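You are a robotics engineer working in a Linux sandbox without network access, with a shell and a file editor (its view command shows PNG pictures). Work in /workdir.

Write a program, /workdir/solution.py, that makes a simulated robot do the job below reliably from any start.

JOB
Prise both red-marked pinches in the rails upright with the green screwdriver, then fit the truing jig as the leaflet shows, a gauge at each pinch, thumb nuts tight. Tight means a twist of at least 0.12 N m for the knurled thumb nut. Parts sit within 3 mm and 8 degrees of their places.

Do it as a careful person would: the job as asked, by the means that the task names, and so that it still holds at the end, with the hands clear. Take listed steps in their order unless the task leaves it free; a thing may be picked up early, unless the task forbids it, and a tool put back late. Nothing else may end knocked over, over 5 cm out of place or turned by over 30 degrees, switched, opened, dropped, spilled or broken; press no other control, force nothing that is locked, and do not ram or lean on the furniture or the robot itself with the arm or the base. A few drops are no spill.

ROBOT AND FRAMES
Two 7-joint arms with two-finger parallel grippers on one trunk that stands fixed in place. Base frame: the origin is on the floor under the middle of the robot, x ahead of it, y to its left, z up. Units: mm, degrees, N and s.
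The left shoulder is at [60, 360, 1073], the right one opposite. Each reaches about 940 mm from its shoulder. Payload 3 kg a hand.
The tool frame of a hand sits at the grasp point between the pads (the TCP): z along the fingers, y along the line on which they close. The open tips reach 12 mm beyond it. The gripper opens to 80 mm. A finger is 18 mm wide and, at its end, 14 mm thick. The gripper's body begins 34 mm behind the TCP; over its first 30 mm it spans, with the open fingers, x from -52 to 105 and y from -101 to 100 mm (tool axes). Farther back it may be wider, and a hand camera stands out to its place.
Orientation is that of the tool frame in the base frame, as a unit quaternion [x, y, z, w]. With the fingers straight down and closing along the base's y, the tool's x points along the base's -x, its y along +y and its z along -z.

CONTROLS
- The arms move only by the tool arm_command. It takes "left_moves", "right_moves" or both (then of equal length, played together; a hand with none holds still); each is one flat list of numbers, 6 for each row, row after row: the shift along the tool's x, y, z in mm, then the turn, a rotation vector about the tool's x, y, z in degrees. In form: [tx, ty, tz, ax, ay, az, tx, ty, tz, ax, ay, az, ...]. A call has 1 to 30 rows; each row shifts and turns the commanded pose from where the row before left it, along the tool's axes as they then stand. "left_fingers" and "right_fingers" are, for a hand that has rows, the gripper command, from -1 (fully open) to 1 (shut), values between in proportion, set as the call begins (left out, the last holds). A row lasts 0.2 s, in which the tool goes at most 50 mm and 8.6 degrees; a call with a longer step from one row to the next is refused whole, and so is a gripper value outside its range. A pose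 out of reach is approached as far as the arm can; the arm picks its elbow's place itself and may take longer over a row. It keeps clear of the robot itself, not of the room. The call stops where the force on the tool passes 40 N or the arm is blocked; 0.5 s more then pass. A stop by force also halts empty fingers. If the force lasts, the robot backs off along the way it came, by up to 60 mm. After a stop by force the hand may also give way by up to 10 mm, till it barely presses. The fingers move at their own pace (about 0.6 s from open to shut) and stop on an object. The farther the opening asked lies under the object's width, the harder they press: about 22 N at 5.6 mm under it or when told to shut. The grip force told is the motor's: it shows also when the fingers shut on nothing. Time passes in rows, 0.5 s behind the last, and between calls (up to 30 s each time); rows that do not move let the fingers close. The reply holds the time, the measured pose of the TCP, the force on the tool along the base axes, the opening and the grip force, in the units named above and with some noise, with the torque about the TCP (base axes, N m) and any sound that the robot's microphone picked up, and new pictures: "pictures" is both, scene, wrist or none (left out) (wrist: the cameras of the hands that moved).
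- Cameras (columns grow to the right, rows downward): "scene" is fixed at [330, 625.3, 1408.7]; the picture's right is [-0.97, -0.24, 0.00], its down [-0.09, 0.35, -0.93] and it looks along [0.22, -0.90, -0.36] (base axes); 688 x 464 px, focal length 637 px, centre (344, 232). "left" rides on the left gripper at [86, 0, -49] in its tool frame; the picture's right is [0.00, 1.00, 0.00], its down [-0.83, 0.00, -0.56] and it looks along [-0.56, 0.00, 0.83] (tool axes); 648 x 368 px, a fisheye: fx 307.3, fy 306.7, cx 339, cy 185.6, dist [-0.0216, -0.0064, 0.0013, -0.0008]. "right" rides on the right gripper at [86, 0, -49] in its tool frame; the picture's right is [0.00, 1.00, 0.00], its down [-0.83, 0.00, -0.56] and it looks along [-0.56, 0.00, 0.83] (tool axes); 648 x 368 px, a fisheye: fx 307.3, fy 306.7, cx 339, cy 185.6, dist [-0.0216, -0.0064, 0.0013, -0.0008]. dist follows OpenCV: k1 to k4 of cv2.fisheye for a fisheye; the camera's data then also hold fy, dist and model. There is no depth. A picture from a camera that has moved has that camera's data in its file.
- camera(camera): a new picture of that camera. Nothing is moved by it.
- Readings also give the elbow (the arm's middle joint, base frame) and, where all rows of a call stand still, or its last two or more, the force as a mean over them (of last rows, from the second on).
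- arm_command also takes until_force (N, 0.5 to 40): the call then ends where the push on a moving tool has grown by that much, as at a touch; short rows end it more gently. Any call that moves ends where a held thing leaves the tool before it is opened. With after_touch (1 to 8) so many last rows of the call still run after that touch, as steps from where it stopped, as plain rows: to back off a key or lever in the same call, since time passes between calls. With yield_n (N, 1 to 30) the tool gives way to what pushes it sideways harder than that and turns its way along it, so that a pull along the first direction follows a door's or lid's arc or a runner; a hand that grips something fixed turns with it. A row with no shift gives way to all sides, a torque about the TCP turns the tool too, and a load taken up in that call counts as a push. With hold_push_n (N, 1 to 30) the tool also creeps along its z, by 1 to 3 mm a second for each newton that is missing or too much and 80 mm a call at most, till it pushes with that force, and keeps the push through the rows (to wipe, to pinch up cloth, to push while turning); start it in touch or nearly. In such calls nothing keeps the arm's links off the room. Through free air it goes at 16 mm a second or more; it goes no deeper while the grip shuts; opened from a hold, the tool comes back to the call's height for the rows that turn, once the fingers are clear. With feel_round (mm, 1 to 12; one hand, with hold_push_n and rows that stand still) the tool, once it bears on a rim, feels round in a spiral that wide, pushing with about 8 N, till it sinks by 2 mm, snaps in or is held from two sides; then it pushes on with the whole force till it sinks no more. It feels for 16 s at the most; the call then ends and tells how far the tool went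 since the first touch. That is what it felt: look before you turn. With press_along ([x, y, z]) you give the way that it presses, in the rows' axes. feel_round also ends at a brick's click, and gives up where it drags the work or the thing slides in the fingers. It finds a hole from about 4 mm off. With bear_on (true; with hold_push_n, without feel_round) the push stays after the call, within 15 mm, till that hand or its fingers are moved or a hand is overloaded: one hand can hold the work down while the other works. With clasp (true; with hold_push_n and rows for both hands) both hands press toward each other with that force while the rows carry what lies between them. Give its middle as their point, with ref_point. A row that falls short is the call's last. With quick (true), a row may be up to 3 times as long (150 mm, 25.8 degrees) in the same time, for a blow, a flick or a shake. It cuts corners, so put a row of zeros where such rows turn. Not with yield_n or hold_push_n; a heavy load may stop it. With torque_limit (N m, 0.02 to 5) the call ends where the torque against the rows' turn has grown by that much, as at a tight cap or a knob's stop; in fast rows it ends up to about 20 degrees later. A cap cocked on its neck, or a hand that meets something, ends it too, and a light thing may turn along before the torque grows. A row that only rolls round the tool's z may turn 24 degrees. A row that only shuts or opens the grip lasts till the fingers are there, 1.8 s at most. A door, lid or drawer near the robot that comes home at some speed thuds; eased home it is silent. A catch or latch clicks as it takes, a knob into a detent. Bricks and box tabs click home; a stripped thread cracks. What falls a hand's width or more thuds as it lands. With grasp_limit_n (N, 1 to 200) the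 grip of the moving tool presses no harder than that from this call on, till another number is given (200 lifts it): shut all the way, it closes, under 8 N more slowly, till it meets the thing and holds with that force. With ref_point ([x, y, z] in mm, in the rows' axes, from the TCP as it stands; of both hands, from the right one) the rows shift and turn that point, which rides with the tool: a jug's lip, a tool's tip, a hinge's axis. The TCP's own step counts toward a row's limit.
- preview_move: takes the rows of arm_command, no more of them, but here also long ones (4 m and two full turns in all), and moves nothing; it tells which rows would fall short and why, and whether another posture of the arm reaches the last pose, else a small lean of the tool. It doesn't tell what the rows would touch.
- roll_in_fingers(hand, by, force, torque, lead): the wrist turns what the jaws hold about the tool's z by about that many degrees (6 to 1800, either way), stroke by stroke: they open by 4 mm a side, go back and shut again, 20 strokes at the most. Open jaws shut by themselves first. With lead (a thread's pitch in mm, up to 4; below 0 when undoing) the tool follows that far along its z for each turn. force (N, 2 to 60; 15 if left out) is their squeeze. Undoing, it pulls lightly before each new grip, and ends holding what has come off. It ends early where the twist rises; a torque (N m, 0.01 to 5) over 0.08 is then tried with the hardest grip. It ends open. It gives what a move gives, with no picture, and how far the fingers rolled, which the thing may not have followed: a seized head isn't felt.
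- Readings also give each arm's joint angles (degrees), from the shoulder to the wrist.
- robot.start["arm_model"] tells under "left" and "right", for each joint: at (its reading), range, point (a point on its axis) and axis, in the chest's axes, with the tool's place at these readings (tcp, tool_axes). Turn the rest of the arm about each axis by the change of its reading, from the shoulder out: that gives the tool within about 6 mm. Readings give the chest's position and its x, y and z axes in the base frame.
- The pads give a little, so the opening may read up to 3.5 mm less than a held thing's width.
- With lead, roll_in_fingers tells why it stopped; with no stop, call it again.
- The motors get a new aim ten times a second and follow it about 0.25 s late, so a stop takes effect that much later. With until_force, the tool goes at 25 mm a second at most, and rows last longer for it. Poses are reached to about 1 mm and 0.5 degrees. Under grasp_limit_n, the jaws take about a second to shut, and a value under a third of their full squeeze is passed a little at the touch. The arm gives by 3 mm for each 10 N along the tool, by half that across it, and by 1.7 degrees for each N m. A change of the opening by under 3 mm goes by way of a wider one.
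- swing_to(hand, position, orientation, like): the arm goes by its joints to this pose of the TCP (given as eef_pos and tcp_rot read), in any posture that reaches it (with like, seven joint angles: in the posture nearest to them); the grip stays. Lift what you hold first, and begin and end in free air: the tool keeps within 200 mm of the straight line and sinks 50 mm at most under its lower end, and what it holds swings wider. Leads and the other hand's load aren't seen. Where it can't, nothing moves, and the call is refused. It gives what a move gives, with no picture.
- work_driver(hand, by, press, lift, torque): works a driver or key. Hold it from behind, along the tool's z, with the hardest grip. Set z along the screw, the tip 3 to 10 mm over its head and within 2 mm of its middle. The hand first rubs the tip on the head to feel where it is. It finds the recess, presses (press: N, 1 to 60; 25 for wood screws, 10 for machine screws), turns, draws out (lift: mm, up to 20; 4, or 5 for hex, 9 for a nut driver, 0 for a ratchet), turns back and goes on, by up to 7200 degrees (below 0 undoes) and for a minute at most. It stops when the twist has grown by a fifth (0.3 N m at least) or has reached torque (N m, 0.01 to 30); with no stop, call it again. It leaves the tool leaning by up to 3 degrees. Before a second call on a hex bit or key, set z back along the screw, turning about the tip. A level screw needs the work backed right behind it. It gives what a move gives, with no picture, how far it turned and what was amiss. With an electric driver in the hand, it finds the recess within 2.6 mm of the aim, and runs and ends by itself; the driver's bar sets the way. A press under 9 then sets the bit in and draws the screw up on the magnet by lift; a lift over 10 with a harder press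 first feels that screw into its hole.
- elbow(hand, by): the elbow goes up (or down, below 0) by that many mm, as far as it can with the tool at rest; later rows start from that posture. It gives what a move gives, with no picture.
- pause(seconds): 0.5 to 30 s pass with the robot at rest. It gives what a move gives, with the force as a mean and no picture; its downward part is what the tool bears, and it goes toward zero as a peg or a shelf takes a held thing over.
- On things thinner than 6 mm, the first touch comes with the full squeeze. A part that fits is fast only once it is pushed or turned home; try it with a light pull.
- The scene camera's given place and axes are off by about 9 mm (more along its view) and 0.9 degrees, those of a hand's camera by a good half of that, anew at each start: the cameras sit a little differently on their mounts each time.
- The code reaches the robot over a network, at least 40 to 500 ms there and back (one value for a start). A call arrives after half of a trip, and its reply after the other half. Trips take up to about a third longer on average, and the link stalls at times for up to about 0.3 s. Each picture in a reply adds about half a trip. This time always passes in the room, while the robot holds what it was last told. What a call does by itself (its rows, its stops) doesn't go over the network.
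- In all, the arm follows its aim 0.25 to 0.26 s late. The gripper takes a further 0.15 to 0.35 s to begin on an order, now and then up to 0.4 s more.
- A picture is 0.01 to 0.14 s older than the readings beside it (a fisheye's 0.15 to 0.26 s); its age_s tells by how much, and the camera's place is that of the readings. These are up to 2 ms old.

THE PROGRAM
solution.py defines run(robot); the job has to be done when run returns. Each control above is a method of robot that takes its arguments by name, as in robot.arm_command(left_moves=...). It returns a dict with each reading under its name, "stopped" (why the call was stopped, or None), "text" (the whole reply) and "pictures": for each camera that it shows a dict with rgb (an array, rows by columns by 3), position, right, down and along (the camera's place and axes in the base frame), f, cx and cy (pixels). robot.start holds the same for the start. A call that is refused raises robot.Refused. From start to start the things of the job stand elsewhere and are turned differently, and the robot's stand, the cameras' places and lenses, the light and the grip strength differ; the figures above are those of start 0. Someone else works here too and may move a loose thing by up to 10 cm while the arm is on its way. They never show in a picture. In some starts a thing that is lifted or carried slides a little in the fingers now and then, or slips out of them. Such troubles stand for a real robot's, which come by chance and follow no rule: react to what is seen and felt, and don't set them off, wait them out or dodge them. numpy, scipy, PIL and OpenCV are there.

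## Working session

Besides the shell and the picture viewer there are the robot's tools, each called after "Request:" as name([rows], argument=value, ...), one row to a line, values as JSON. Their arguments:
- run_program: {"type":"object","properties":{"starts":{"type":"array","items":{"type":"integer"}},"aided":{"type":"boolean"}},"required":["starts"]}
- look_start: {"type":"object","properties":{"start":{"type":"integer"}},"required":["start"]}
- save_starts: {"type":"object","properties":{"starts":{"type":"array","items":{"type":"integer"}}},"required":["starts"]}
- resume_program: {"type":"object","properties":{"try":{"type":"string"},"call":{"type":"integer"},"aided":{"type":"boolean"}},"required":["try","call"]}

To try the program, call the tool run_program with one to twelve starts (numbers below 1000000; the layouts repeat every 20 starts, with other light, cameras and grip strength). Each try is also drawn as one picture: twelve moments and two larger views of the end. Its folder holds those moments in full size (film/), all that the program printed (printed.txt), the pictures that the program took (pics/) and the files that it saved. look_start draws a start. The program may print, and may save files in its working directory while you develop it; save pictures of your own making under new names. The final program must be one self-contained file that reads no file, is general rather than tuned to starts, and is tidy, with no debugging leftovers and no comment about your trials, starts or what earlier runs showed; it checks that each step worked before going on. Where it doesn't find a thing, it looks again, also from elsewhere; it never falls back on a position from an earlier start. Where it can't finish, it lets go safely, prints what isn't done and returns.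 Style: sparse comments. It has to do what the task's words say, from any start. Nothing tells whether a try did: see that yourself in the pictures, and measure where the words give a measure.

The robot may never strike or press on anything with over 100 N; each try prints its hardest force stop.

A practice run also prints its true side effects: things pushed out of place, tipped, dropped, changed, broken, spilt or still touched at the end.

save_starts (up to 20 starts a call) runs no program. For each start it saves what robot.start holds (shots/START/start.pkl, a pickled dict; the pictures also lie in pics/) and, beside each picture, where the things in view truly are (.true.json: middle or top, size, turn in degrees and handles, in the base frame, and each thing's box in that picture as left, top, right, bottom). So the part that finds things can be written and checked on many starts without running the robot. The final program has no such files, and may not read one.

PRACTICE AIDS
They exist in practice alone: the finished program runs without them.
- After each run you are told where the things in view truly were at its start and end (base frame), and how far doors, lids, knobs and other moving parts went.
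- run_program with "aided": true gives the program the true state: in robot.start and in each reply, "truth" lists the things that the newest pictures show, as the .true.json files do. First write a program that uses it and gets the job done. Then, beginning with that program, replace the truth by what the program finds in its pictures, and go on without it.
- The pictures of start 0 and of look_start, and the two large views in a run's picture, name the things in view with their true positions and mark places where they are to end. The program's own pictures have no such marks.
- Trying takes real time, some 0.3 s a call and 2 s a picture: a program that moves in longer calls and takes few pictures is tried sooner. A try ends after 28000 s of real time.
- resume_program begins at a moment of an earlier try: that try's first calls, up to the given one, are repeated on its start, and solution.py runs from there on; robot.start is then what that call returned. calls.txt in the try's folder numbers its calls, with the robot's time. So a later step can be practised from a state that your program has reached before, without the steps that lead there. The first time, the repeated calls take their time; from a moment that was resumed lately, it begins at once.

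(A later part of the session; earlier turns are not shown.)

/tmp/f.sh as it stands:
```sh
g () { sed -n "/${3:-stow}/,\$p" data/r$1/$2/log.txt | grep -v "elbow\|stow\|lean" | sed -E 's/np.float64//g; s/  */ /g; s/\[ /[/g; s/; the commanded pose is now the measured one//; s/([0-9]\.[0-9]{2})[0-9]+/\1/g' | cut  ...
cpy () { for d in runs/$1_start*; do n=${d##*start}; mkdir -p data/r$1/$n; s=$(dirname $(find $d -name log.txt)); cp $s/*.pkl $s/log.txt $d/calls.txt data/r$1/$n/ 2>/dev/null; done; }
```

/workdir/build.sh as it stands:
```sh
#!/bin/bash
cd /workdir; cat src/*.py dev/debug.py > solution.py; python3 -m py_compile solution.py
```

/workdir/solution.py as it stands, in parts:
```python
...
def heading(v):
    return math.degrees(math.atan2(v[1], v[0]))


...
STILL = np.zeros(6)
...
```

```bash
cd /workdir; . /tmp/f.sh; cpy 026; ls data/r026/*| head -150 | tr '\n' ' '; echo; wc -l data/r026/*/log.txt; g 026 124 | cut -c1-150 | head -330
```

```text
data/r026/120: calls.txt driver001.pkl driver002.pkl load007.pkl load008.pkl log.txt search004.pkl search005.pkl search006.pkl search009.pkl search010.pkl search011.pkl site012.pkl stand003.pkl  data/r026/122: calls.txt driver001.pkl driver002.pkl load004.pkl log.txt stand003.pkl  data/r026/123: calls.txt driver001.pkl driver002.pkl log.txt site004.pkl site005.pkl stand003.pkl  data/r026/124: calls.txt driver001.pkl driver002.pkl forget012.pkl forget013.pkl load014.pkl load015.pkl load016.pkl log.txt search004.pkl search005.pkl search006.pkl search007.pkl search008.pkl search009.pkl search010.pkl search011.pkl stand003.pkl  data/r026/125: calls.txt driver001.pkl driver002.pkl log.txt stand003.pkl  data/r026/126: calls.txt driver001.pkl driver002.pkl load004.pkl log.txt search005.pkl stand003.pkl  data/r026/128: calls.txt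 driver001.pkl driver002.pkl log.txt stand003.pkl  data/r026/137: calls.txt driver001.pkl driver002.pkl log.txt site004.pkl stand003.pkl  data/r026/138: calls.txt driver002.pkl driver003.pkl forget005.pkl log.txt search006.pkl stand004.pkl survey001.pkl  data/r026/147: calls.txt close005.pkl close006.pkl driver002.pkl driver007.pkl driver008.pkl driver010.pkl driver011.pkl forget014.pkl load018.pkl load019.pkl load020.pkl log.txt lying004.pkl search013.pkl search015.pkl search017.pkl site016.pkl stand001.pkl stand003.pkl stand009.pkl stand012.pkl 
   244 data/r026/120/log.txt
   175 data/r026/122/log.txt
   238 data/r026/123/log.txt
   293 data/r026/124/log.txt
   159 data/r026/125/log.txt
   195 data/r026/126/log.txt
   168 data/r026/128/log.txt
   175 data/r026/137/log.txt
   223 data/r026/138/log.txt
   335 data/r026/147/log.txt
  2205 total
 336 in stand? 0.28 [-0.6 1.1 154.9] 
 349 pinch 1 3.5 128 [0.6 87.7 142.5] {}
 351 pinch -1 3.2 130 [-0.7 -81.1 142.5] {}
 356 inspect gauge right [24.1 -209.4 14. ] 0 0.35 
 356 grasp right 0.8 [0. 0. 0. 91.4] [0. 0. 7.2] 28.00 True
 363 hover 0.15 [-0.1 0.4 0. ]
 375 picked -0.4 15.6 [0.3 -0. 6.9]
 380 load 0.02 [1.3 -0. -0. ] 
 386 down -0.6 of 13.0 [0.3 -0.1]
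 396 sits gauge 0.31 [0.1 -0.1 -0. ] 1.5 
 403 inspect gauge right [25.1 -279.5 14. ] 0 0.37 
 403 grasp right 2.6 [0. 0. 0. 91.2] [0. 0. 7.2] 21.99 True
 409 hover 0.15 [-0.3 0.5 0. ]
 421 picked 0.1 15.8 [-0.2 -0. 7.5]
 424 load 0.08 [0.8 0. 0. ] 
 434 down -0.5 of 13.0 [0.1 -0.4]
 443 sits gauge 0.43 [-0.5 0. -0.4] 1.6 
 449 inspect spacer right [-65.1 -95.9 -8. ] 0 0.65 
 449 grasp right 1.7 [0. 0. 0. 15.] [-0. -0. 9.5] 31.95 True
 456 hover 0.57 [0.5 0.3 0. ]
 466 picked 0.1 18.2 [-0.1 -0. 9.7]
 469 load 0.17 [0.8 -0. 0. ] 
 478 down 26.0 of 47.0 [0.5 0.3]
 484 feel 0.5 [0. -0.6]
 493 sits spacer 0.39 [0.1 -0.4 0.3] 2.4 
 499 inspect spacer right [-124.6 -117.1 -8. ] 0 0.62 
 499 grasp right 0.7 [0. 0. 0. 0.] [0. -0. 9.5] 31.96 True
 505 hover 0.55 [-0.1 0.1 0. ]
 515 picked 0.2 18.4 [-0.4 0. 9.7]
 518 load 0.15 [0.7 0. 0. ] 
 524 down 26.7 of 47.0 [-0.1 0.7]
 532 feel 0.5 [-0.3 0.2]
 541 sits spacer 0.39 [-0.3 -0.1 0.4] 3.2 
 548 inspect roller right [-91.5 -14. -6.5] 0 0.68 
 548 grasp right 0.7 [0. 0. 0. 0.] [0. 0. 8.7] 46.97 True
 554 hover 0.64 [0.1 -0. 0. ]
 564 picked 0.7 33.9 [0.2 -0. 9.7]
 567 load 0.46 [0.5 0. 0. ] 
 574 down -0.0 of 39.0 [0.2 0. ]
 583 sits roller 0.39 [0.2 0.5 0.4] 1.0 
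 593 inspect roller left [-113.8 125.5 -6.5] 0 0.66 
 593 grasp left 0.5 [0. 0. 0. 15.] [-0. -0. 8.7] 46.97 True
 598 hover 0.6 [0.1 0.1 0. ]
 609 picked -0.7 33.5 [-1.1 0. 8.1]
 613 load 0.44 [1.2 0. -0. ] 
 619 down -0.0 of 39.0 [0.2 -0.5]
 627 sits roller 0.4 [0. 0.1 0.2] 0.7 
 641 inspect spacer right [40.6 -321.9 -8. ] 0 0.48 
 641 grasp right 2.0 [0. 0. 0. 90.] [-5. -0. 9.5] 31.94 True
 647 hover 0.54 [-0.1 0.2 0. ]
 658 picked 0.0 18.7 [-5.4 0. 9.6]
 662 load 0.38 [1.7 0. 0. ] 
 673 down -0.2 of 28.0 [0.1 0.4]
 682 sits spacer 0.31 [-0.2 -0.1 0.1] 2.2 
 690 inspect spacer right [126.9 -292. -7.3] 1 0.64 
 690 grasp right 3.0 [0.1 0.3 0. 75. ] [0. -0. 9.5] 32.05 True
 699 hover 0.69 [0.2 0.1 0. ]
 710 picked 0.6 18.8 [0.3 0. 10.2]
 715 load 0.15 [0. -0. 0.] 
 724 down 0.5 of 28.0 [-0.2 0.2]
 735 sits spacer 0.35 [-0.3 0.1 0.6] 1.9 
 751 inspect bridge left [-76.8 219.2 -7.5] 0 0.64 
 751 grasp left 8.4 [0. 0. 0. -19.5] [0. 0. 9.5] 80 False
 762 hover 0.85 [0. -0.2 0. ]
 773 picked 0.3 71.9 [-0.2 0. 9.9]
 782 set down [-74. 208.1 -6.1] 8 8 [0. -0. -0.2]
 798 inspect bridge left [-74.6 208.9 -7.5] 0 0.68 
 798 grasp left 0.9 [0. 0. 0. -134.4] [0. 0. 9.5] 36.00 True
 806 hover 0.79 [-0.3 -0.4 0. ]
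 818 picked -0.3 23.7 [0.4 0. 9.4]
 824 load 0.43 [0.6 0. 0. ] 
 833 down 0.7 of 20.0 [0.5 -0.4]
 841 sits bridge 0.27 [0.9 -0.3 1.7] 1.9 
 857 inspect thumb nut right [25.6 -134.8 8.2] 3 0.51 
 857 grasp right 0.6 [-3.3 -1. 0. 137.4] [-0. 0. 6.7] 33.96 True
 862 hover 0.41 [0.3 -0.2 0. ]
 873 picked -0.1 21.4 [-0. -0. 6.7]
 876 load 0.33 [-0.1 -0. 0. ] 
 884 down 8.9 of 11.0 [0.4 -0.1]
 884 roll [0.1 0. -3.1] [-0. 0.5 139.8] [26. 8.5 12.8 114.5 -2.2 57.6 95.1] None 1120.0
 953 roll [0.5 -0.9 -4.3] [-0.5 -0.2 -161.7] [22.6 9. 16.1 114.6 -2.6 57.2 37.2] the twist at the wrist rose to the torque asked f
1030 twist 0.06 0.02 22.1
1033 twist 0.06 -0.06 22.0
1035 twist 0.06 0.11 22.4
1037 twist 0.06 0.16 21.7
1042 roll [0.2 0.4 0.1] [0.6 -0.1 -13.2] [12.6 9.4 26.8 115.1 -5.2 56.6 -109.2] the twist at the wrist rose to the torque asked fo
1059 twist 0.04 0.04 22.4
1061 twist 0.04 0.0 21.7
1063 twist 0.04 0.13 22.6
1065 twist 0.04 0.18 21.8
1069 roll [0.8 0.9 -0.5] [0.2 -0.3 -14.2] [12.7 9.5 26.6 114.6 -5.4 57.3 -108.2] the twist at the wrist rose to the torque asked f
1086 twist -0.04 0.05 21.9
1088 twist -0.04 0.01 21.9
1090 twist -0.04 0.1 22.2
1092 twist -0.04 0.15 22.5
1104 sits thumb nut 0.36 [0.2 -0.4 0.8] 3.1 
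1111 inspect thumb nut right [-15.8 -280. 14.5] 0 0.32 
1111 grasp right 0.3 [0. 0. 0. 135.] [0. -0. 6.7] 33.97 True
1115 hover 0.34 [-0.2 0.7 0. ]
1128 picked -0.3 21.1 [-0.1 -0. 6.4]
1131 load 0.39 [1. -0. -0.] 
1138 down 8.5 of 11.0 [-0.3 0.2]
1138 roll [0.5 0.1 -3.2] [0.7 0.8 139.4] [33.4 14.6 2.3 105.8 -0.3 60.1 106.1] None 1120.0
1207 roll [1.1 -0.6 -4.5] [-0.1 1.3 149.1] [30.3 14.8 5.8 106.4 -2.4 59.2 97.9] None 1110.0
1275 roll [0.3 -0.2 0. ] [0.4 -0.3 -21.8] [11.8 16.1 25.9 106.5 -8.4 59.3 -87.4] the twist at the wrist rose to the torque asked f
1293 twist 0.03 0.17 21.8
1295 twist 0.03 0.0 22.1
1297 twist 0.03 -0.01 22.0
1299 twist 0.03 0.02 21.9
1303 roll [-0.1 0.7 0.3] [0.2 -1. -26. ] [12.5 16. 25.4 106.5 -8.9 59.4 -82.8] the twist at the wrist rose to the torque asked for
1321 twist 0.01 0.1 21.6
1323 twist 0.01 0.1 22.1
1325 twist 0.01 0.03 21.6
1327 twist 0.01 0.02 22.1
1331 roll [0. -1.2 0.3] [-0.2 -1.7 -84.6] [18.3 15.8 19. 105.8 -6.5 60.4 -25.8] the twist at the wrist rose to the torque asked fo
1361 twist 0.06 0.11 21.9
1363 twist 0.06 0.08 22.6
1365 twist 0.06 0.08 22.7
1367 twist 0.06 -0.01 21.9
1371 roll [-0.3 -0.4 -0.2] [1. -0.8 0.7] [9.3 16.4 28.8 106.7 -9.8 59.2 -109. ] the twist at the wrist rose to the torque asked fo
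1392 twist 0.09 0.15 22.1
1394 twist 0.09 0.09 22.2
1396 twist 0.09 0.04 22.1
1398 twist 0.09 0.05 21.7
1401 roll [0.6 0.1 0.5] [1.7 2.2 69.4] [1.2 19.1 38.2 104.9 -13.6 62.1 -175.5] the twist at the wrist rose to the torque asked for
1448 twist 0.06 0.07 22.3
1450 twist 0.06 0.03 22.4
1452 twist 0.06 0.0 22.0
1454 twist 0.06 0.0 22.5
1457 roll [0.9 0.6 0. ] [0.7 -1.6 -20.8] [11.4 16.4 26.7 106.2 -9.8 59.9 -87.4] the twist at the wrist rose to the torque asked fo
1476 twist 0.01 0.14 21.9
1478 twist 0.01 -0.04 22.7
1480 twist 0.01 -0.03 22.2
1482 twist 0.01 0.04 21.7
1486 roll [0.5 2.3 0.1] [0.4 -1.5 -22.2] [11.7 16.9 26.4 105.1 -9.8 61.4 -85.9] the twist at the wrist rose to the torque asked fo
1505 twist 0.0 0.09 22.2
1507 twist 0.0 0.03 21.8
1510 twist 0.0 0.03 21.6
1512 twist 0.0 0.0 21.9
1524 sits thumb nut 0.3 [0.1 0.1 0.9] 2.3 
1528 inspect thumb nut right [22.9 -0. 44.3] 1 0.32 
1528 grasp right 1.0 [-0.4 -1.4 0. 179.3] [-0. -0. 7.8] 33.95 True
1533 hover 0.38 [-0.2 -0.1 0. ]
1540 roll [0.7 -0.2 2.1] [1.2 0.2 -41.3] [4.5 16.5 34.1 106.9 -12.1 59.1 -94.1] it turns too hard, or the strokes slip, at about 0
1608 roll [-0.6 -1.1 2.8] [-2.8 1.1 73.1] [-7.5 19.1 47.8 107. -18.4 60.3 -204.3] None -676.0
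1675 roll [-0.6 1.2 3.2] [1.6 -0.5 -43.7] [6.1 15.5 32.6 107.1 -11.4 59. -91.5] None -680.0
1758 roll [-5.9 1.4 -0.3] [0.7 0. -12.1] [4.1 15.1 34.9 108. -11.7 58.9 -122.6] it turns too hard, or the strokes slip, at about 0
1814 roll [-18.2 5.4 -0.4] [-0.9 1.1 -5.9] [4.7 14.8 35.4 108.2 -11.8 60.7 -127.8] the force on the tool passed its limit at 40 N 
1838 !! right stopped in row 3 (right hand): the force on the tool passed its limit at 45 N (the readings are from after the [543.
1842 picked 1.0 0.2 [0.1 -0. 8.8]
1842 lost it
1850 search thumb nut 3 [] 
1885 search thumb nut 10 [] 
1895 sits thumb nut 0.39 [0.1 0.1 0.8] 0.7 
1903 inspect thumb nut right [23. -0.1 44. ] 3 0.32 
1903 grasp right 0.9 [-2.4 -0.9 0. 126.1] [-0. -0. 7.8] 33.96 True
1910 hover 0.28 [-0.4 0.2 0. ]
1919 roll [0.6 -1.3 4.2] [-1.6 5.7 128.8] [-9.3 22.3 51. 104.6 -21.5 63.8 -205.8] None -670.0
1988 roll [0.7 -0.8 2.9] [-2. 4.8 129.1] [-5.8 20.1 46.7 105.2 -18.9 62.5 -207.5] None -490.0
2054 roll [-1.9 6.2 3.4] [0.7 -0.2 -11.7] [13. 15.8 26.1 105.1 -10.5 61.2 -71.3] None -711.0
2132 roll [2.7 5.2 2.7] [-2.6 3.1 74.8] [-0.2 19.2 41.4 103.6 -17.9 63.6 -153.3] the grip shut on nothing -101.0
2172 roll [0.1 0. 0. ] [0.1 -0.1 0.1] [7.3 16. 31.9 105.3 -12.7 62. -81.8] the jaws are shut, and hold nothing 0.0
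2180 picked -0.7 0.0 [0.9 0. 7.1]
2180 lost it
2188 search thumb nut 3 [] 
2225 search thumb nut 9 [] 
2241 sits thumb nut 0.34 [0. 0. 0.7] 2.5 
2248 inspect thumb nut right [23. -0.2 44.3] 2 0.34 
2248 grasp right 1.3 [-1.5 -1.5 0. 151.2] [-0. -0. 7.8] 33.95 True
2255 hover 0.28 [-0.1 0.1 0. ]
2265 roll [0.6 -0.3 4.2] [0.6 -0.5 -9.6] [3.6 16.7 35.5 106.7 -13.4 59.6 -96.9] None -711.0
2339 roll [1.4 -0.6 0.3] [-0.2 0.8 22.5] [2.3 17.3 36.9 106.1 -13.8 60.4 -128.8] it turns too hard, or the strokes slip, at about 
2382 roll [1. -1.8 3. ] [-2.4 3.4 100.4] [-3.4 18.8 43.6 105.6 -16.9 61.9 -204.6] None -641.0
2448 roll [5.2 0.1 4. ] [-1.5 1.6 47.6] [4.2 17.3 35.1 104.6 -14. 61.7 -153.9] None -408.0
2516 roll [0.2 -0.7 0.9] [0. 0. 0.] [9. 15.4 29.7 105.9 -11.3 61. -107.7] the jaws are shut, and hold nothing 0.0
2524 picked 0.2 0.0 [0.9 0. 8. ]
2524 lost it
2531 search thumb nut 3 [] 
2564 search thumb nut 9 [] 
2579 sits thumb nut 0.35 [0.2 0.1 0.5] 1.4 
2584 inspect thumb nut right [22.9 0. 44.4] 2 0.34 
2584 grasp right 1.0 [-0.9 -1.3 0. 129.4] [-0. 0. 6.7] 33.97 True
2591 hover 0.26 [0. 0.1 0. ]
2600 roll [0.4 -0.2 2. ] [0.7 0.2 -46.8] [9.4 16.3 28.8 106.4 -10.1 59.5 -40.3] None -315.0
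2669 roll [0.7 -0.5 1.1] [-1.8 1. 78. ] [-5.1 19.2 45.2 106.5 -17.4 60.3 -160.5] it turns too hard, or the strokes slip, at about 
2716 roll [0.6 -0.1 1.5] [0. -0. -4.4] [3.9 17. 35.1 106.2 -13. 60.3 -80.7] it turns too hard, or the strokes slip, at about 0.41 
2774 roll [0.7 -0.8 2.3] [-0.4 0.5 23.7] [5.4 16.4 33.3 106.2 -12.1 60.2 -109.3] None -564.0
2838 roll [0.9 -0.3 3.2] [-3. 2.5 127.4] [-8. 19.9 48.7 105.7 -18.8 61.8 -208.9] None -850.0
2910 !! right stopped in row 5 (right hand): the held thing left the tool [562. 0.8 1056.7] [6.9 14.5 31.9 104.3 -10.7 63.3 -86.8]
2910 picked 0.1 0.0 [0.1 0. 6.8]
2910 lost it
2918 search thumb nut 3 [] 
2952 search thumb nut 9 [(array([27. , -76.3, 17.5]), -0.02), (array([27. , -91.3, 17.6]), 0.01)] 
2970 inspect thumb nut right [25.1 -86.9 15.1] 80 -0.12 
2970 forget 
2982 inspect thumb nut right [27.8 -81.5 20.9] 87 -0.13 
2982 forget 
2988 sits thumb nut 0.46 [0.1 -0.3 4.7] 2.0 
2993 inspect thumb nut right [23. -0.4 48.6] 3 0.31 
2993 grasp right 0.5 [-1.3 -2.5 0. 183. ] [-0. -0. 6.7] 33.97 True
2997 hover 0.41 [0.4 -0.1 0. ]
3007 roll [0.7 0. 4.6] [-1.7 1.2 50.8] [1.9 16.6 37.2 106.8 -13.5 59.6 -189.3] None -950.0
3083 roll [0.4 0.7 5.7] [-2.2 1.1 50.1] [1.8 16.2 37.4 106.5 -13.8 60.1 -188.3] it has come off its thread and is still held -230.
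3103 picked -0.4 20.8 [0.5 0. 6.5]
3105 load 0.19 [-2.2 -0. -0. ] 
3105 load* 1 0.41 [3.4 0. -3. ] 1.2 
3111 down 10.2 of 11.0 [0.7 0.1]
3114 feel 10.1 [0.6 0. ]
3117 load 0.19 [-0.3 -0. -0. ] 
3117 load* 1 0.41 [2.8 0.1 -2.4] 1.3 
3125 down 10.3 of 11.0 [0.4 0.2]
3130 feel 10.2 [0.4 0.2]
3133 load 0.14 [-1.3 -0. -0. ] 
3133 load* 1 0.41 [2.7 0.1 -2.9] 1.5 
3137 down 10.3 of 11.0 [0.3 0.1]
3141 feel 10.2 [0.2 0.1]
3151 set down [-97.9 40.8 -2.7] 0 0 [-0.1 0.6 1.8]
3160 inspect thumb nut right [-98.3 40.7 -4.5] 0 0.53 
3160 grasp right 0.9 [0. 0. 0. 195.] [0. -0. 6.7] 33.96 True
3165 hover 0.53 [-0.5 0.1 0. ]
3175 picked 0.3 21.5 [-0. -0. 6.9]
3179 load 0.32 [1. 0. 0.] 
3184 down 8.5 of 11.0 [-0.1 -0.1]
3184 roll [0.5 -0.5 -4. ] [-0.5 -0.3 98.9] [30. 14.2 6.1 106.8 -2.2 58.8 103. ] None 1160.0
3252 end: real 3152 s, cpu 171 s, 187 pictures
```

```bash
cd /workdir; grep -n "TIGHT\|PITCH" src/*.py | head; for n in 120 122 123 125 126 128 137 138 147; do echo "== $n"; grep -E "roll \[|twist|sits thumb" data/r026/$n/log.txt | sed -E 's/  */ /g; s/\[ /[/g' | sed -E 's/\] \[[^]]*\] \[[^]]*\]/]/' | cut -c1-130; done
```

```text
src/g_things.py:11:PITCH, TIGHT = 1.25, 0.2
src/j_grasp.py:5:PITCHES = np.arange(-40, 63)
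src/j_grasp.py:10:    """For each of PITCHES, the cost of laying the part down and its tilt at rest; up is in the tool frame."""
src/j_grasp.py:11:    level = np.sin(np.radians(PITCHES)) * up[0] - np.cos(np.radians(PITCHES)) * up[2]
src/j_grasp.py:13:    steep = np.maximum(0, np.maximum(PITCHES - 45, -26 - PITCHES))
src/j_grasp.py:18:    return rest / 5 + np.abs(tilt - rest) / care + steep / (8 if part.sided else 3) + np.abs(PITCHES) / 100, rest
src/j_grasp.py:182:    scale = np.c_[np.arange(len(costs)), 0 * PITCHES]
src/j_grasp.py:193:                R = hand_turn(yaw, PITCHES[k])
src/k_parts.py:169:        if torque > TIGHT:
src/k_parts.py:179:    arm.reading = arm.robot.roll_in_fingers(hand=arm.side, by=1800 * direction, lead=PITCH * direction, **options)
== 120
1491 roll [0.1 -0.8 -3.9] None 1160.0
1562 roll [-0.7 -0.4 -4. ] the twist at the wrist rose to the torque asked for 984.0
1641 twist 0.04 0.4 43.8
1652 sits thumb nut 0.34 [0.3 0.1 0.9] 3.4 
1682 roll [0.3 -0.2 -4. ] None 1110.0
1751 roll [0.1 0.1 -3.5] the twist at the wrist rose to the torque asked for 1060.0
1830 twist 0.0 0.01 44.6
1832 twist 0.0 0.34 44.2
1844 sits thumb nut 0.37 [-0.1 0.1 0.8] 1.1 
== 122
1107 roll [-0.3 0. -2.8] None 1120.0
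1176 roll [-0.5 0.1 -5.5] the twist at the wrist rose to the torque asked for 1086.0
1257 twist 0.0 -0.02 20.8
1259 twist 0.0 0.08 21.0
1261 twist 0.0 0.2 20.9
1264 twist 0.0 0.16 20.6
1280 sits thumb nut 0.37 [-0.1 -0. 0.9] 3.0 
1323 roll [-0.6 1.2 -3.7] None 1120.0
1393 roll [-0.5 0.1 -2.9] the twist at the wrist rose to the torque asked for 1068.0
1473 twist -0.01 0.02 20.9
1476 twist -0.01 0.04 21.0
1478 twist -0.01 0.08 20.8
1480 twist -0.01 0.18 21.3
1496 sits thumb nut 0.3 [-0.3 -0. 1.2] 2.8 
== 123
1144 roll [-0.1 0. -3.5] None 980.0
1206 roll [-0.1 0.2 -4.4] None 980.0
1268 roll [0.4 -0.2 -1.2] the twist at the wrist rose to the torque asked for 264.0
1308 twist -0.04 0.07 23.7
1310 twist -0.04 0.08 23.7
1311 twist -0.04 0.01 24.0
1313 twist -0.04 0.14 24.0
1324 sits thumb nut 0.31 [0.1 0.6 0.4] 2.6 
1356 roll [0.3 -0. -4.2] None 1100.0
1423 roll [-0.3 0.8 -3.3] None 1100.0
1491 roll [0.7 -0.8 -0.4] the twist at the wrist rose to the torque asked for 62.0
1511 twist -0.02 -0.02 23.9
1513 twist -0.02 0.1 24.0
1515 twist -0.02 0.15 23.7
1517 twist -0.02 0.19 24.1
1528 sits thumb nut 0.38 [0.2 -0.1 0.7] 2.8 
== 125
1037 roll [-0.3 0.5 -3.3] None 990.0
1103 roll [0.2 -0.5 -2.9] None 990.0
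1168 roll [-0.1 0.4 -0.7] None 488.0
1239 roll [-0.1 0.4 -0.3] the twist at the wrist rose to the torque asked for 33.0
1260 twist 0.01 0.07 35.8
1263 twist 0.01 0.01 35.6
1265 twist 0.01 0.14 36.7
1267 twist 0.01 0.31 36.3
1282 sits thumb nut 0.37 [0.3 0.4 0.7] 1.6 
1320 roll [0.2 0. -3.4] None 1120.0
1390 roll [-0.1 -0.1 -3.4] the twist at the wrist rose to the torque asked for 1046.0
1468 twist 0.03 0.09 36.7
1471 twist 0.03 0.25 35.8
1484 sits thumb nut 0.43 [-0.1 0.4 0.7] 2.4 
== 126
1139 roll [0.8 0.5 -2.9] None 980.0
1203 roll [1.1 0.8 -4.3] None 980.0
1267 roll [0.5 3.1 -1.1] the twist at the wrist rose to the torque asked for 282.0
1332 twist 0.06 0.02 28.1
1334 twist 0.06 0.08 28.8
1336 twist 0.06 0.04 28.3
1338 twist 0.06 0.08 28.5
1343 roll [5.5 -3.8 -0.2] the twist at the wrist rose to the torque asked for 37.0
1365 twist 0.03 0.22 36.9
1367 twist 0.03 0.12 36.5
1369 twist 0.03 0.24 37.3
1382 sits thumb nut 0.37 [0.5 -0.1 0.4] 1.5 
1419 roll [0. -0.1 -4.5] None 1120.0
1489 roll [-0.7 -0.1 -3.6] the twist at the wrist rose to the torque asked for 1072.0
1569 twist -0.03 0.08 36.8
1571 twist -0.03 0.02 36.7
1573 twist -0.03 0.13 36.5
1576 twist -0.03 0.11 37.0
1581 roll [-0.1 0.1 0. ] the twist at the wrist rose to the torque asked for 2.0
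1599 twist -0.11 0.04 36.8
1601 twist -0.11 0.02 36.8
1603 twist -0.11 0.05 37.1
1605 twist -0.11 0.18 37.0
1618 sits thumb nut 0.41 [-0.2 -0.1 0.8] 2.7 
== 128
 944 roll [-0.5 0.1 -3.4] None 990.0
1010 roll [0.1 -0.4 -3. ] None 990.0
1077 roll [0.2 -0.1 -0.3] the twist at the wrist rose to the torque asked for 170.0
1110 twist 0.0 0.21 31.8
1123 sits thumb nut 0.41 [-0.1 -0.1 1.2] 2.7 
1157 roll [0.3 -0.4 -3.3] None 1110.0
1227 roll [0. 1.3 -2.2] None 1110.0
1299 roll [0.6 -1.4 -0.7] the twist at the wrist rose to the torque asked for 470.0
1353 twist 0.0 0.11 31.3
1355 twist 0.0 0.03 31.9
1357 twist 0.0 0.05 31.9
1359 twist 0.0 0.24 32.4
1371 sits thumb nut 0.3 [-0.1 0.2 0.5] 3.9 
== 137
1067 roll [0.9 0.5 -3.6] None 1130.0
1137 roll [-0.2 0.1 -3.5] the twist at the wrist rose to the torque asked for 1031.0
1215 twist 0.02 0.09 35.5
1217 twist 0.02 0.23 36.0
1229 sits thumb nut 0.46 [0. -0.3 0.7] 3.6 
1258 roll [-1. 0.4 -3.8] None 1100.0
1326 roll [0.4 0.8 -4. ] the twist at the wrist rose to the torque asked for 1052.0
1405 twist 0.01 0.18 36.3
1407 twist 0.01 0.16 35.6
1409 twist 0.01 0.06 36.3
1411 twist 0.01 0.11 35.8
1423 sits thumb nut 0.46 [-0.2 0.3 0.6] 1.9 
== 138
1116 roll [0.5 0.8 -2.1] None 980.0
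1179 roll [0.3 0.5 -2.8] None 980.0
1245 roll [1.1 0.3 -1.9] None 800.0
1314 roll [1.1 0.4 -0.5] None 800.0
1386 roll [0.7 -0.1 -0.6] None 801.0
1455 roll [0.5 -0.7 -0.2] None 800.0
1528 roll [0.5 -0.7 -0.1] None 731.0
1613 twist -0.11 0.06 30.5
1615 twist -0.11 0.11 30.2
1626 sits thumb nut 0.38 [0.5 -0.1 0.8] 2.6 
1658 roll [1. 0. -4.4] None 1120.0
1729 roll [0.5 -0.8 -4.9] None 1120.0
1802 roll [0.6 -0.8 -0.3] the twist at the wrist rose to the torque asked for 42.0
1821 twist -0.02 0.08 30.4
1823 twist -0.02 0.05 30.2
1825 twist -0.02 0.04 29.9
1827 twist -0.02 0.02 29.8
1831 roll [0.9 -1.1 0.4] None 723.0
1904 twist 0.02 0.08 30.0
1906 twist 0.02 0.14 29.8
1908 twist 0.02 0.1 29.8
1910 twist 0.02 0.06 30.0
1914 roll [1.3 -2.2 0.2] None 716.0
1988 twist 0.04 0.14 30.2
1990 twist 0.04 0.11 29.7
1992 twist 0.04 0.1 30.0
1994 twist 0.04 0.08 30.4
1998 roll [1.7 -1.6 -1. ] the twist at the wrist rose to the torque asked for 507.0
2048 twist -0.01 0.05 30.1
2050 twist -0.01 0.13 30.3
2052 twist -0.01 0.14 30.1
2054 twist -0.01 0.17 29.8
2065 sits thumb nut 0.36 [0. -0.2 0.2] 3.2 
== 147
2002 roll [-0.9 0.5 -5.2] None 1110.0
2070 roll [-0.2 -0.2 -4.9] the twist at the wrist rose to the torque asked for 1036.0
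2147 twist 0.0 0.03 22.8
2149 twist 0.0 0.08 23.2
2151 twist 0.0 0.07 22.7
2154 twist 0.0 0.15 22.6
2158 roll [0. -0.2 0.4] the twist at the wrist rose to the torque asked for 2.0
2176 twist 0.01 0.11 23.6
2179 twist 0.01 0.08 22.8
2181 twist 0.01 0.01 23.3
2183 twist 0.01 0.17 22.6
2188 roll [-0.3 -1.1 0. ] the twist at the wrist rose to the torque asked for 2.0
2207 twist -0.02 0.08 23.2
2209 twist -0.02 0.01 23.3
2211 twist -0.02 0.0 22.9
2214 twist -0.02 0.11 23.4
2218 roll [-0.2 -0.7 0. ] the twist at the wrist rose to the torque asked for 2.0
2237 twist -0.01 0.05 23.6
2239 twist -0.01 0.08 22.6
2241 twist -0.01 0.01 23.4
2244 twist -0.01 0.07 23.1
2248 roll [-0.6 -1. 0.4] the twist at the wrist rose to the torque asked for 2.0
2266 twist -0.02 0.05 23.0
2269 twist -0.02 0.03 23.0
2271 twist -0.02 -0.01 23.4
2273 twist -0.02 0.09 23.0
2278 roll [-0.9 -2.6 -0.7] the twist at the wrist rose to the torque asked for 2.0
2297 twist -0.01 0.06 23.1
2300 twist -0.01 0.03 23.4
2302 twist -0.01 0.09 22.9
2304 twist -0.01 0.22 22.9
2319 sits thumb nut 0.38 [0.2 -0.2 1. ] 3.1 
2364 roll [0.5 -0.3 -3. ] None 1140.0
2434 roll [1.1 0.2 -3.5] the twist at the wrist rose to the torque asked for 1041.0
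2510 twist 0.04 0.2 23.2
2512 twist 0.04 0.16 22.8
2515 twist 0.04 0.14 23.2
2517 twist 0.04 0.1 22.5
2521 roll [0.4 0.2 0.3] the twist at the wrist rose to the torque asked for 29.0
2541 twist 0.12 0.2 23.1
2543 twist 0.12 0.17 23.3
2546 twist 0.12 0.13 23.5
2548 twist 0.12 0.06 23.4
2552 roll [0.5 -0.4 0. ] the twist at the wrist rose to the torque asked for 484.0
2619 twist 0.04 0.14 23.1
2621 twist 0.04 0.19 23.1
2624 twist 0.04 0.14 22.9
2626 twist 0.04 0.07 23.1
2630 roll [0.8 1.6 0. ] the twist at the wrist rose to the torque asked for 284.0
2666 twist 0.05 0.15 23.3
2668 twist 0.05 0.15 22.6
2671 twist 0.05 0.17 23.2
2673 twist 0.05 0.13 22.9
2677 roll [0.1 0.1 -0.1] the twist at the wrist rose to the torque asked for 1.0
2695 twist -0.03 0.19 22.9
2708 sits thumb nut 0.42 [0. -0.4 0.8] 4.4 
```

```bash
cd /workdir; grep -n "roll_in" data/r026/124/calls.txt | head -12; sed -n 1,5p data/r026/124/calls.txt; grep -h "!!" data/r026/*/log.txt | cut -c1-220; grep -c "" data/r026/124/calls.txt
```

```text
557:557 945.6 s roll_in_fingers
560:560 1021.4 s roll_in_fingers
569:569 1054.1 s roll_in_fingers
578:578 1081.1 s roll_in_fingers
621:621 1199.5 s roll_in_fingers
624:624 1268.9 s roll_in_fingers
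626:626 1287.7 s roll_in_fingers
635:635 1315.8 s roll_in_fingers
644:644 1354.2 s roll_in_fingers
653:653 1386.7 s roll_in_fingers
662:662 1441.0 s roll_in_fingers
671:671 1470.4 s roll_in_fingers
1 1.6 s arm_command
2 1.7 s camera
3 3.6 s arm_command
4 5.3 s arm_command
5 5.4 s camera
 799 !! right stopped in row 9 (right hand): the held thing left the tool; the commanded pose is now the measured one [ 577.   -32.5 1049.9] [  1.1  14.1  33.8 106.1  -8.9  62.6  20.3]
 998 !! right stopped in row 7 (right hand): the held thing left the tool; the commanded pose is now the measured one [492.3 133.  999.7] [  23.5   24.8   28.9   98.7  -13.4   60.  -119.3]
1208 !! right stopped in row 7 (right hand): the held thing left the tool; the commanded pose is now the measured one [ 571.9    2.1 1049.6] [ 10.2  16.   27.7 102.7  -8.3  63.1  40.5]
1282 !! right stopped in row 1 (right hand): the held thing left the tool; the commanded pose is now the measured one [ 484.4  -82.9 1019.2] [ -9.9  -4.7  42.6 130.8   3.6  52.5  43.1]
1838 !! right stopped in row 3 (right hand): the force on the tool passed its limit at 45 N (the readings are from after the [ 543.5    5.  1032. ] [   3.9   14.8   36.1  108.4  -11.4   60.5 -133.3]
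2910 !! right stopped in row 5 (right hand): the held thing left the tool; the commanded pose is now the measured one [ 562.     0.8 1056.7] [  6.9  14.5  31.9 104.3 -10.7  63.3 -86.8]
 708 !! right stopped in row 8 (right hand): the held thing left the tool; the commanded pose is now the measured one [ 341.     4.5 1018.8] [ 17.9 -13.6  33.9 139.5   9.4  52.   30.2]
1328 !! right stopped in row 5 (right hand): the force on the tool passed its limit at 55 N (the readings are from after the [ 417.5   14.3 1021.3] [ 25.4  -2.4  20.6 129.2   1.9  52.3 -42.8]
 209 !! left stopped in row 11 (left hand): the held thing left the tool; the commanded pose is now the measured one [ 518.9  174.6 1218.7] [ -3.4 -31.6  25.  137.   -1.1  39.8  24.9]
 913 !! right stopped in row 7 (right hand): the held thing left the tool; the commanded pose is now the measured one [ 520.8 -137.8 1069.7] [  0.2 -11.8  25.2 133.8   4.3  47.1   9.2]
1238 !! right stopped in row 10 (right hand): the force on the tool passed its limit at 40 N (the readings are from after th [513.3 -49.8 985.9] [  32.     6.     2.4  124.5   -0.3   49.4 -145.4]
1664 !! left stopped in row 15 (left hand): the held thing left the tool; the commanded pose is now the measured one [ 483.6  -42.5 1049.6] [ 16.4   8.2  28.3 112.5  -4.6  60.4  42.2]
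1054
```

```bash
cd /workdir; cat dev/hook_unwind.py | head -40; sed -n 615,640p data/r026/124/calls.txt; ls runs/026_start124; sed -n 1,60p src/g_things.py
```

```text
def run(robot):
    b = Bench(robot)
    T = {t['name']: np.array(t['centre']) for t in robot.start['truth']}
    o = T['green flat screwdriver'] * [1, 1, 0] + [-30, -225, 972]
    b.fixed = dict(plate=Pose(o), leaflet=Pose(o + [99, -20, -12]), stand=Pose(o + [30, 225, -12]), tray=Pose(o + [80.5, -20, -12]), board=Pose(o + [-22, -238, -12]))
    b.fixed['driver'] = b.fixed['stand'] @ STOWED
    b.surveyed = True
    for arm in b.arms:
        b.use(arm)
        s = arm.sign
        for loaded in (False, True):
            for goal, like in ((Pose([390, 216 * s, 1100], hand_turn(-60 * s)), [-134.8 * s, 38.3, 154.4 * s, 150, -13.4 * s, 46.3, -30.4]),
                               (Pose([350, 330 * s, 1100], hand_turn(0)), [134.8 * s, 38.3, -154.4 * s, 150, 0, 46.3, 0])):
                arm.follow([arm.upright])
                nominal, arm.posture = arm.posture, [v * (j in (0, 2)) * 0.9 + (j not in (0, 2)) * w for j, (v, w) in enumerate(zip(like, arm.read('joint angles')))]
                ok = arm.swing_to(arm.upright)
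                arm.posture = nominal
                arm.follow([goal.shifted(200 * Z), goal])
                print(arm.side, 'flip', ok, arm.read('joint angles'), arm.wound)
                arm.load = Part(SPACER, Pose([0, 0, 9], DOWN)) if loaded else None
                t = arm.reading['time_s']
                print('   unwind', b.unwind(arm), arm.read('joint angles'), arm.tool.p, round(arm.reading['time_s'] - t))
                arm.load = None
    print(open('log.txt').read()[-2500:])
615 1131.9 s camera
616 1133.6 s arm_command
617 1134.8 s arm_command
618 1136.1 s arm_command
619 1137.3 s arm_command
620 1138.6 s arm_command
621 1199.5 s roll_in_fingers
622 1205.8 s arm_command
623 1207.0 s arm_command
624 1268.9 s roll_in_fingers
625 1275.6 s arm_command
626 1287.7 s roll_in_fingers
627 1289.3 s arm_command
628 1291.3 s arm_command
629 1293.3 s arm_command
630 1295.4 s arm_command
631 1297.4 s arm_command
632 1299.4 s arm_command
633 1301.4 s arm_command
634 1303.0 s arm_command
635 1315.8 s roll_in_fingers
636 1317.7 s arm_command
637 1319.7 s arm_command
638 1321.7 s arm_command
639 1323.8 s arm_command
640 1325.8 s arm_command
calls.txt
driver001.pkl
driver002.pkl
film
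film.png
forget012.pkl
forget013.pkl
load014.pkl
load015.pkl
load016.pkl
log.txt
pics
printed.txt
search004.pkl
search005.pkl
search006.pkl
search007.pkl
search008.pkl
search009.pkl
search010.pkl
search011.pkl
solution.py
stand003.pkl


# ---------------------------------------------------------------- the things of the job
# The plate's frame has its origin on top of the plate, midway between the studs, and y along the rails.

MAT, WALL = -12.0, -580.0
RAIL_TOP = 17.5
STUD_TOP = 47.0
STUDS = np.array([[-23.0, 0, 0], [23.0, 0, 0]])
PINCH = 85.0
PITCH, TIGHT = 1.25, 0.2
BOARD = np.array([85.0, 68.0, 19.0])
TRAY = np.array([222.0, 332.0, 10.5])
POST = np.array([19.0, 19.0, 108.0])
DRIVER_LENGTH, SHAFT_LENGTH, HANDLE_MIDDLE = 205.0, 100.0, 155.0


def halo(shape, colour, half, z, gap, step):
    """Samples round a rectangle where its colour should have ended."""
    P = box_points([-half[0] - gap, -half[1] - gap, z], [half[0] + gap, half[1] + gap, z], step)
    shape.face(colour, P[(np.abs(P[:, :2]) > half[:2]).any(1)], Z, -1)


def plate_shape():
    shape = Shape()
    shape.box([-45, -140, MAT], [45, 140, 0], 25, 'blue', -Z, 300)
    shape.faces.clear()
    shape.face('blue', grid([-38, 38], steps(-135, 135, 20), [0]), Z)
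    shape.face('blue', grid([-22, 22], [-135, 135], [0]), Z, 3)
    halo(shape, 'blue', np.array([45, 140]), MAT, 10, 20)
    return shape


def board_shape():
    shape = Shape()
    shape.box(BOARD * [-1, -1, 0], BOARD, 12, 'wood', -Z, 25)
    halo(shape, 'wood', BOARD, BOARD[2], 20, 30)
    return shape


def tray_shape():
    shape = Shape()
    for k, s in itertools.product((0, 1), (-1, 1)):
        out, along = np.eye(3)[k] * s, np.eye(3)[1 - k]
        P = out * TRAY[k] + np.outer(steps(-TRAY[1 - k], TRAY[1 - k], 15), along)
        shape.line(P, along, -out, -out)
        shape.line(P + 8 * out + TRAY[2] * Z, along, Z, Z)
        shape.face('green', P + 4 * out + TRAY[2] * Z, Z)
    return shape


def leaflet_sheet(up, across):
    u = grid(up, across)
    return np.c_[u[:, 0] * 193 / 328, u[:, 1], u[:, 0] * 265 / 328]


def leaflet_shape():
    """The sheet on its easel; the origin is the middle of its foot."""
    shape, rise = Shape(), leaflet_sheet([1.0], [0.0])[0]
    front = np.cross(rise, Y)
```

```bash
cd /workdir; cat > dev/hook_nut.py <<'E'


def run(robot):
    side = 'right'
    state = {'r': robot.start}

    def T():
        return state['r'][side + '_wrist_torque'][2]

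    def truth():
        r = robot.camera(camera=side)
        nuts = [t for t in r.get('truth') or [] if 'nut' in t['name'] and t['centre'][0] > 545]
        return [(np.round(t['centre'], 2).tolist(), {k: v for k, v in t.items() if k in ('turn', 'yaw', 'turned', 'tilt')}) for t in nuts]

    def cmd(rows, **o):
        state['r'] = robot.arm_command(right_moves=[float(v) for row in rows for v in row], **o)
        return state['r']['stopped']

    def yaw():
        return heading(-Rotation.from_quat(state['r'][side + '_tcp_rot']).as_matrix()[:, 0])

    print([t for t in robot.camera(camera=side)['truth'] if 'nut' in t['name']])
    a = []
    for _ in range(12):
        cmd([STILL]); a.append(T())
    print('open, single', a, np.mean(a), np.std(a))
    a = []
    for _ in range(12):
        state['r'] = robot.pause(seconds=2); a.append(T())
    print('open, pause', a, np.mean(a), np.std(a))
    a = []
    for _ in range(8):
        cmd([STILL] * 10); a.append(T())
    print('open, rows', a, np.mean(a), np.std(a))
    y0 = yaw()
    for k in range(3):
        state['r'] = robot.roll_in_fingers(hand=side, by=1800, lead=1.25, torque=0.05, force=22)
        print(state['r']['text'])
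        print(truth())
        d = (yaw() - y0 + 180) % 360 - 180
        stopped = state['r']['stopped']
        n = int(abs(d) / 8) + 1
        cmd([np.r_[0, 0, 0, 0, 0, d / n]] * n + [STILL])
        if stopped:
            break
    print('yaw', y0, yaw())
    for stroke in range(2):
        cmd([STILL] * 6, right_fingers=1)
        print('gripped', T(), state['r'][side + '_opening'], state['r'][side + '_finger_force'], truth())
        for k in range(20):
            cmd([np.r_[0, 0, 0, 0, 0, 1]] * 3)
            t = [T()]
            for _ in range(3):
                cmd([STILL]); t.append(T())
            print(round(yaw() - y0, 1), t, round(np.mean(t), 3), state['r'][side + '_opening'], truth() if k % 2 else '')
        cmd([STILL] * 5, right_fingers=0.15)
        print('opened', truth())
        cmd([np.r_[0, 0, 0, 0, 0, -6]] * 10 + [STILL])
E
./build.sh; cat dev/hook_nut.py >> solution.py; python3 -m py_compile solution.py
```

```text
(no output)
```

Request:
resume_program(try="026_start124", call=623, aided=true)

```text
start 124: the program ran to its end; ended at 1237 s after 226 calls; force stops 0; side effects: pressed on tool cabinet with the arm or base; picture: runs/027_start124/film.png
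truly, at the start (base frame, mm): groove gauge middle [564.0, -209.0, 979.0], turned -89.0 degrees; groove gauge middle [565.0, -279.0, 979.0], turned -89.0 degrees; spacer middle [580.0, -322.0, 964.0], turned 75.0 degrees; spacer middle [667.0, -292.0, 964.0], turned -103.0 degrees; ball roller middle [426.0, 125.0, 965.0], turned -116.0 degrees; ball roller middle [448.0, -14.0, 965.0], turned 51.0 degrees; spacer middle [475.0, -96.0, 964.0], turned -54.0 degrees; spacer middle [415.0, -117.0, 964.0], turned 116.0 degrees; roller bridge middle [463.0, 219.0, 964.0], turned 161.0 degrees; knurled thumb nut middle [566.0, -135.0, 979.0], turned -166.0 degrees; knurled thumb nut middle [525.0, -280.0, 986.0], turned -89.0 degrees; green flat screwdriver middle [570.0, 225.0, 1070.0], turned 47.0 degrees; near pinched rail middle [538.0, 85.0, 982.0], turned to 18.0 degrees (shut -2.0, open 24.0); jig parts board middle [503.0, -245.0, 972.0], turned -89.0 degrees; far pinched rail middle [542.0, -85.0, 982.0], turned to 18.0 degrees (shut -2.0, open 24.0); jig leaflet middle [732.0, -29.0, 1093.0], turned -91.0 degrees
truly, at the end (base frame, mm): groove gauge middle [540.0, 85.0, 990.0], turned -90.0 degrees; groove gauge middle [564.0, -279.0, 979.0], turned -89.0 degrees; spacer middle [667.0, -292.0, 964.0], turned -103.0 degrees; ball roller middle [563.0, 0.0, 980.0], turned -131.0 degrees; ball roller middle [448.0, -14.0, 965.0], turned 51.0 degrees; spacer middle [475.0, -96.0, 964.0], turned -54.0 degrees; spacer middle [415.0, -117.0, 964.0], turned 116.0 degrees; roller bridge middle [463.0, 219.0, 964.0], turned 161.0 degrees; knurled thumb nut middle [566.0, -135.0, 979.0], turned -166.0 degrees; knurled thumb nut middle [524.0, -280.0, 986.0],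 turned -89.0 degrees; far pinched rail middle [544.0, -85.0, 982.0], turned to -1.2 degrees (shut -2.0, open 24.0); jig parts board middle [501.0, -246.0, 972.0], turned -89.0 degrees; near pinched rail middle [536.0, 85.0, 982.0], turned to -1.4 degrees (shut -2.0, open 24.0); top tool cabinet drawer middle [521.0, -20.0, 872.0], slid to 0.0 (shut 0.0, open 375.0); green flat screwdriver middle [570.0, 225.0, 1070.0], turned 30.0 degrees; second tool cabinet drawer middle [521.0, -20.0, 779.0], slid to 0.0 (shut 0.0, open 375.0)
truly, parts that move: near pinched rail turns from -2 (shut) to 24 (open) degrees: 18 at the start, -1.4 to 18 on the way, -1.4 at the end; far pinched rail turns from -2 (shut) to 24 (open) degrees: 18 at the start, -1.2 to 18 on the way, -1.2 at the end; top tool cabinet drawer slides from 0 (shut) to 375 (open) mm: 0 at the start, 0 to 0 on the way, 0 at the end; vice jaw slides from 0 (shut) to 80 (open) mm: 0 at the start, 0 to 0 on the way, 0 at the end; vice screw bar turns from 0 (shut) to 200 (open) degrees: 0 at the start, 0 to 0 on the way, 0 at the end; bottom right small parts cabinet drawer slides from 0 (shut) to 125 (open) mm: 0 at the start, 0 to 0 on the way, 0 at the end; second tool cabinet drawer slides from 0 (shut) to 375 (open) mm: 0 at the start, 0 to 0 on the way, 0 at the end
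.005 0.2 [([566.0, -135.0, 979.0], {'yaw': -166.0, 'tilt': 0})]
-27.5 [0.07, 0.01, 0.01, -0.02] 0.017 0.2 
-30.7 [-0.02, 0.02, 0.0, -0.05] -0.012 0.2 [([566.0, -135.0, 979.0], {'yaw': -166.0, 'tilt': 0})]
-33.8 [0.0, -0.02, -0.02, 0.04] 0.0 0.2 
-37.2 [-0.02, -0.04, 0.01, 0.01] -0.01 0.2 [([566.0, -135.0, 979.0], {'yaw': -166.0, 'tilt': 0})]
-39.9 [-0.02, 0.02, -0.01, 0.0] -0.002 0.2 
-43.1 [-0.01, 0.02, 0.0, -0.02] -0.002 0.2 [([566.0, -135.0, 979.0], {'yaw': -166.0, 'tilt': 0})]
-46.2 [-0.03, 0.0, 0.01, 0.01] -0.002 0.2 
-49.4 [-0.02, -0.01, -0.03, -0.01] -0.017 0.2 [([566.0, -135.0, 979.0], {'yaw': -166.0, 'tilt': 0})]
-52.6 [0.01, -0.01, -0.03, 0.02] -0.002 0.2 
-55.8 [-0.03, -0.02, -0.01, 0.0] -0.015 0.2 [([566.0, -135.0, 979.0], {'yaw': -166.0, 'tilt': 0})]
-58.9 [0.01, 0.01, 0.01, 0.04] 0.018 0.2 
-62.1 [0.01, -0.02, 0.0, 0.03] 0.005 0.2 [([566.0, -135.0, 979.0], {'yaw': -166.0, 'tilt': 0})]
opened [([566.0, -135.0, 979.0], {'yaw': -166.0, 'tilt': 0})]
gripped -0.01 0.0 17.4 [([566.0, -135.0, 979.0], {'yaw': -166.0, 'tilt': 0})]
-2.6 [0.02, 0.0, -0.02, 0.0] 0.0 0.0 
-5.8 [-0.01, 0.01, 0.01, 0.0] 0.002 0.0 [([566.0, -135.0, 979.0], {'yaw': -166.0, 'tilt': 0})]
-9.3 [0.0, 0.03, 0.02, -0.01] 0.01 0.0 
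-12.2 [0.01, 0.01, -0.04, -0.02] -0.01 0.0 [([566.0, -135.0, 979.0], {'yaw': -166.0, 'tilt': 0})]
-15.2 [0.05, -0.02, -0.04, -0.03] -0.01 0.0 
-18.1 [0.07, 0.01, -0.03, 0.04] 0.022 0.0 [([566.0, -135.0, 979.0], {'yaw': -166.0, 'tilt': 0})]
-21.5 [-0.02, 0.01, 0.0, 0.0] -0.002 0.0 
-24.5 [-0.01, 0.03, -0.04, -0.01] -0.008 0.0 [([566.0, -135.0, 979.0], {'yaw': -166.0, 'tilt': 0})]
-27.5 [0.0, -0.01, -0.02, -0.01] -0.01 0.0 
-30.8 [-0.01, 0.0, 0.0, 0.01] 0.0 0.0 [([566.0, -135.0, 979.0], {'yaw': -166.0, 'tilt': 0})]
-34.1 [0.0, 0.01, 0.01, 0.0] 0.005 0.0 
-37.0 [0.0, 0.0, 0.01, -0.01] 0.0 0.0 [([566.0, -135.0, 979.0], {'yaw': -166.0, 'tilt': 0})]
-40.0 [0.01, 0.0, 0.0, -0.02] -0.002 0.0 
-43.3 [0.0, -0.01, 0.01, 0.0] 0.0 0.0 [([566.0, -135.0, 979.0], {'yaw': -166.0, 'tilt': 0})]
-46.4 [-0.01, -0.01, 0.01, -0.02] -0.008 0.0 
-49.6 [-0.02, 0.01, 0.03, -0.01] 0.002 0.0 [([566.0, -135.0, 979.0], {'yaw': -166.0, 'tilt': 0})]
-52.8 [-0.01, -0.02, 0.0, -0.02] -0.012 0.0 
-55.8 [-0.02, 0.0, 0.02, -0.01] -0.002 0.0 [([566.0, -135.0, 979.0], {'yaw': -166.0, 'tilt': 0})]
-58.6 [0.02, 0.01, 0.01, -0.03] 0.003 0.0 
-61.8 [0.0, 0.03, -0.01, 0.01] 0.008 0.0 [([566.0, -135.0, 979.0], {'yaw': -166.0, 'tilt': 0})]
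opened [([566.0, -135.0, 979.0], {'yaw': -166.0, 'tilt': 0})]
```

```bash
cd /workdir; head -30 runs/027_start124/printed.txt | cut -c1-900
```

```text
[{'name': 'knurled thumb nut', 'centre': [566.0, -135.0, 979.0], 'size': [22.0, 22.0, 15.0], 'yaw': -166.0, 'tilt': 0, 'foot_top_z': [972.0, 987.0]}, {'name': 'knurled thumb nut', 'centre': [524.0, -280.0, 986.0], 'size': [22.0, 22.0, 15.0], 'yaw': -89.0, 'tilt': 0, 'foot_top_z': [979.0, 994.0]}]
open, single [0.01, 0.04, 0.01, -0.03, 0.03, 0.02, 0.01, -0.01, 0.0, 0.0, -0.01, -0.02] 0.004166666666666668 0.019346977943739834
open, pause [0.0, 0.03, 0.01, 0.02, -0.01, -0.01, -0.01, 0.04, 0.02, 0.0, 0.01, -0.04] 0.004999999999999999 0.020615528128088305
open, rows [-0.02, 0.01, -0.01, 0.01, 0.0, -0.02, 0.01, 0.01] -0.00125 0.012686114456365274
time_s: 1069.0
left_eef_pos: [327.7, 380.9, 1309.3]
left_tcp_rot: [0.0, 1.0, -0.003, -0.001]
left_contact_force: [-0.3, 0.1, -0.4]
left_mean force: [0.04, 0.08, -0.04]
left_wrist_torque: [0.02, -0.01, 0.01]
left_opening: 34.1
left_finger_force: 0.0
left_joint angles: [-1.8, -47.0, -1.5, 123.9, -0.8, 103.2, -3.1]
left_elbow: [-116.8, 357.5, 1351.9]
right_eef_pos: [329.9, -90.5, 1099.3]
right_tcp_rot: [0.328, 0.934, -0.112, 0.089]
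right_contact_force: [-0.4, 0.9, 0.2]
right_mean force: [0.09, 0.11, -0.16]
right_wrist_torque: [0.01, 0.0, -0.08]
right_opening: 0.2
right_finger_force: 17.2
right_joint angles: [-21.4, 98.5, 129.3, 129.7, -68.4, 141.6, -208.8]
right_elbow: [382.0, -418.1, 1078.0]
chest position: [-0.0, -0.1, 1073.2]
chest axes: [[1.0, 0.0, 0.0], [0.0, 1.0, 0.0], [0.0, 0.0, 1.0]]
hardest press of base, trunk or arm so far: 170 N
stops so far: 3
fingers rolled: 0.0
strokes: 0
stopped: the jaws are shut, and hold nothing
```

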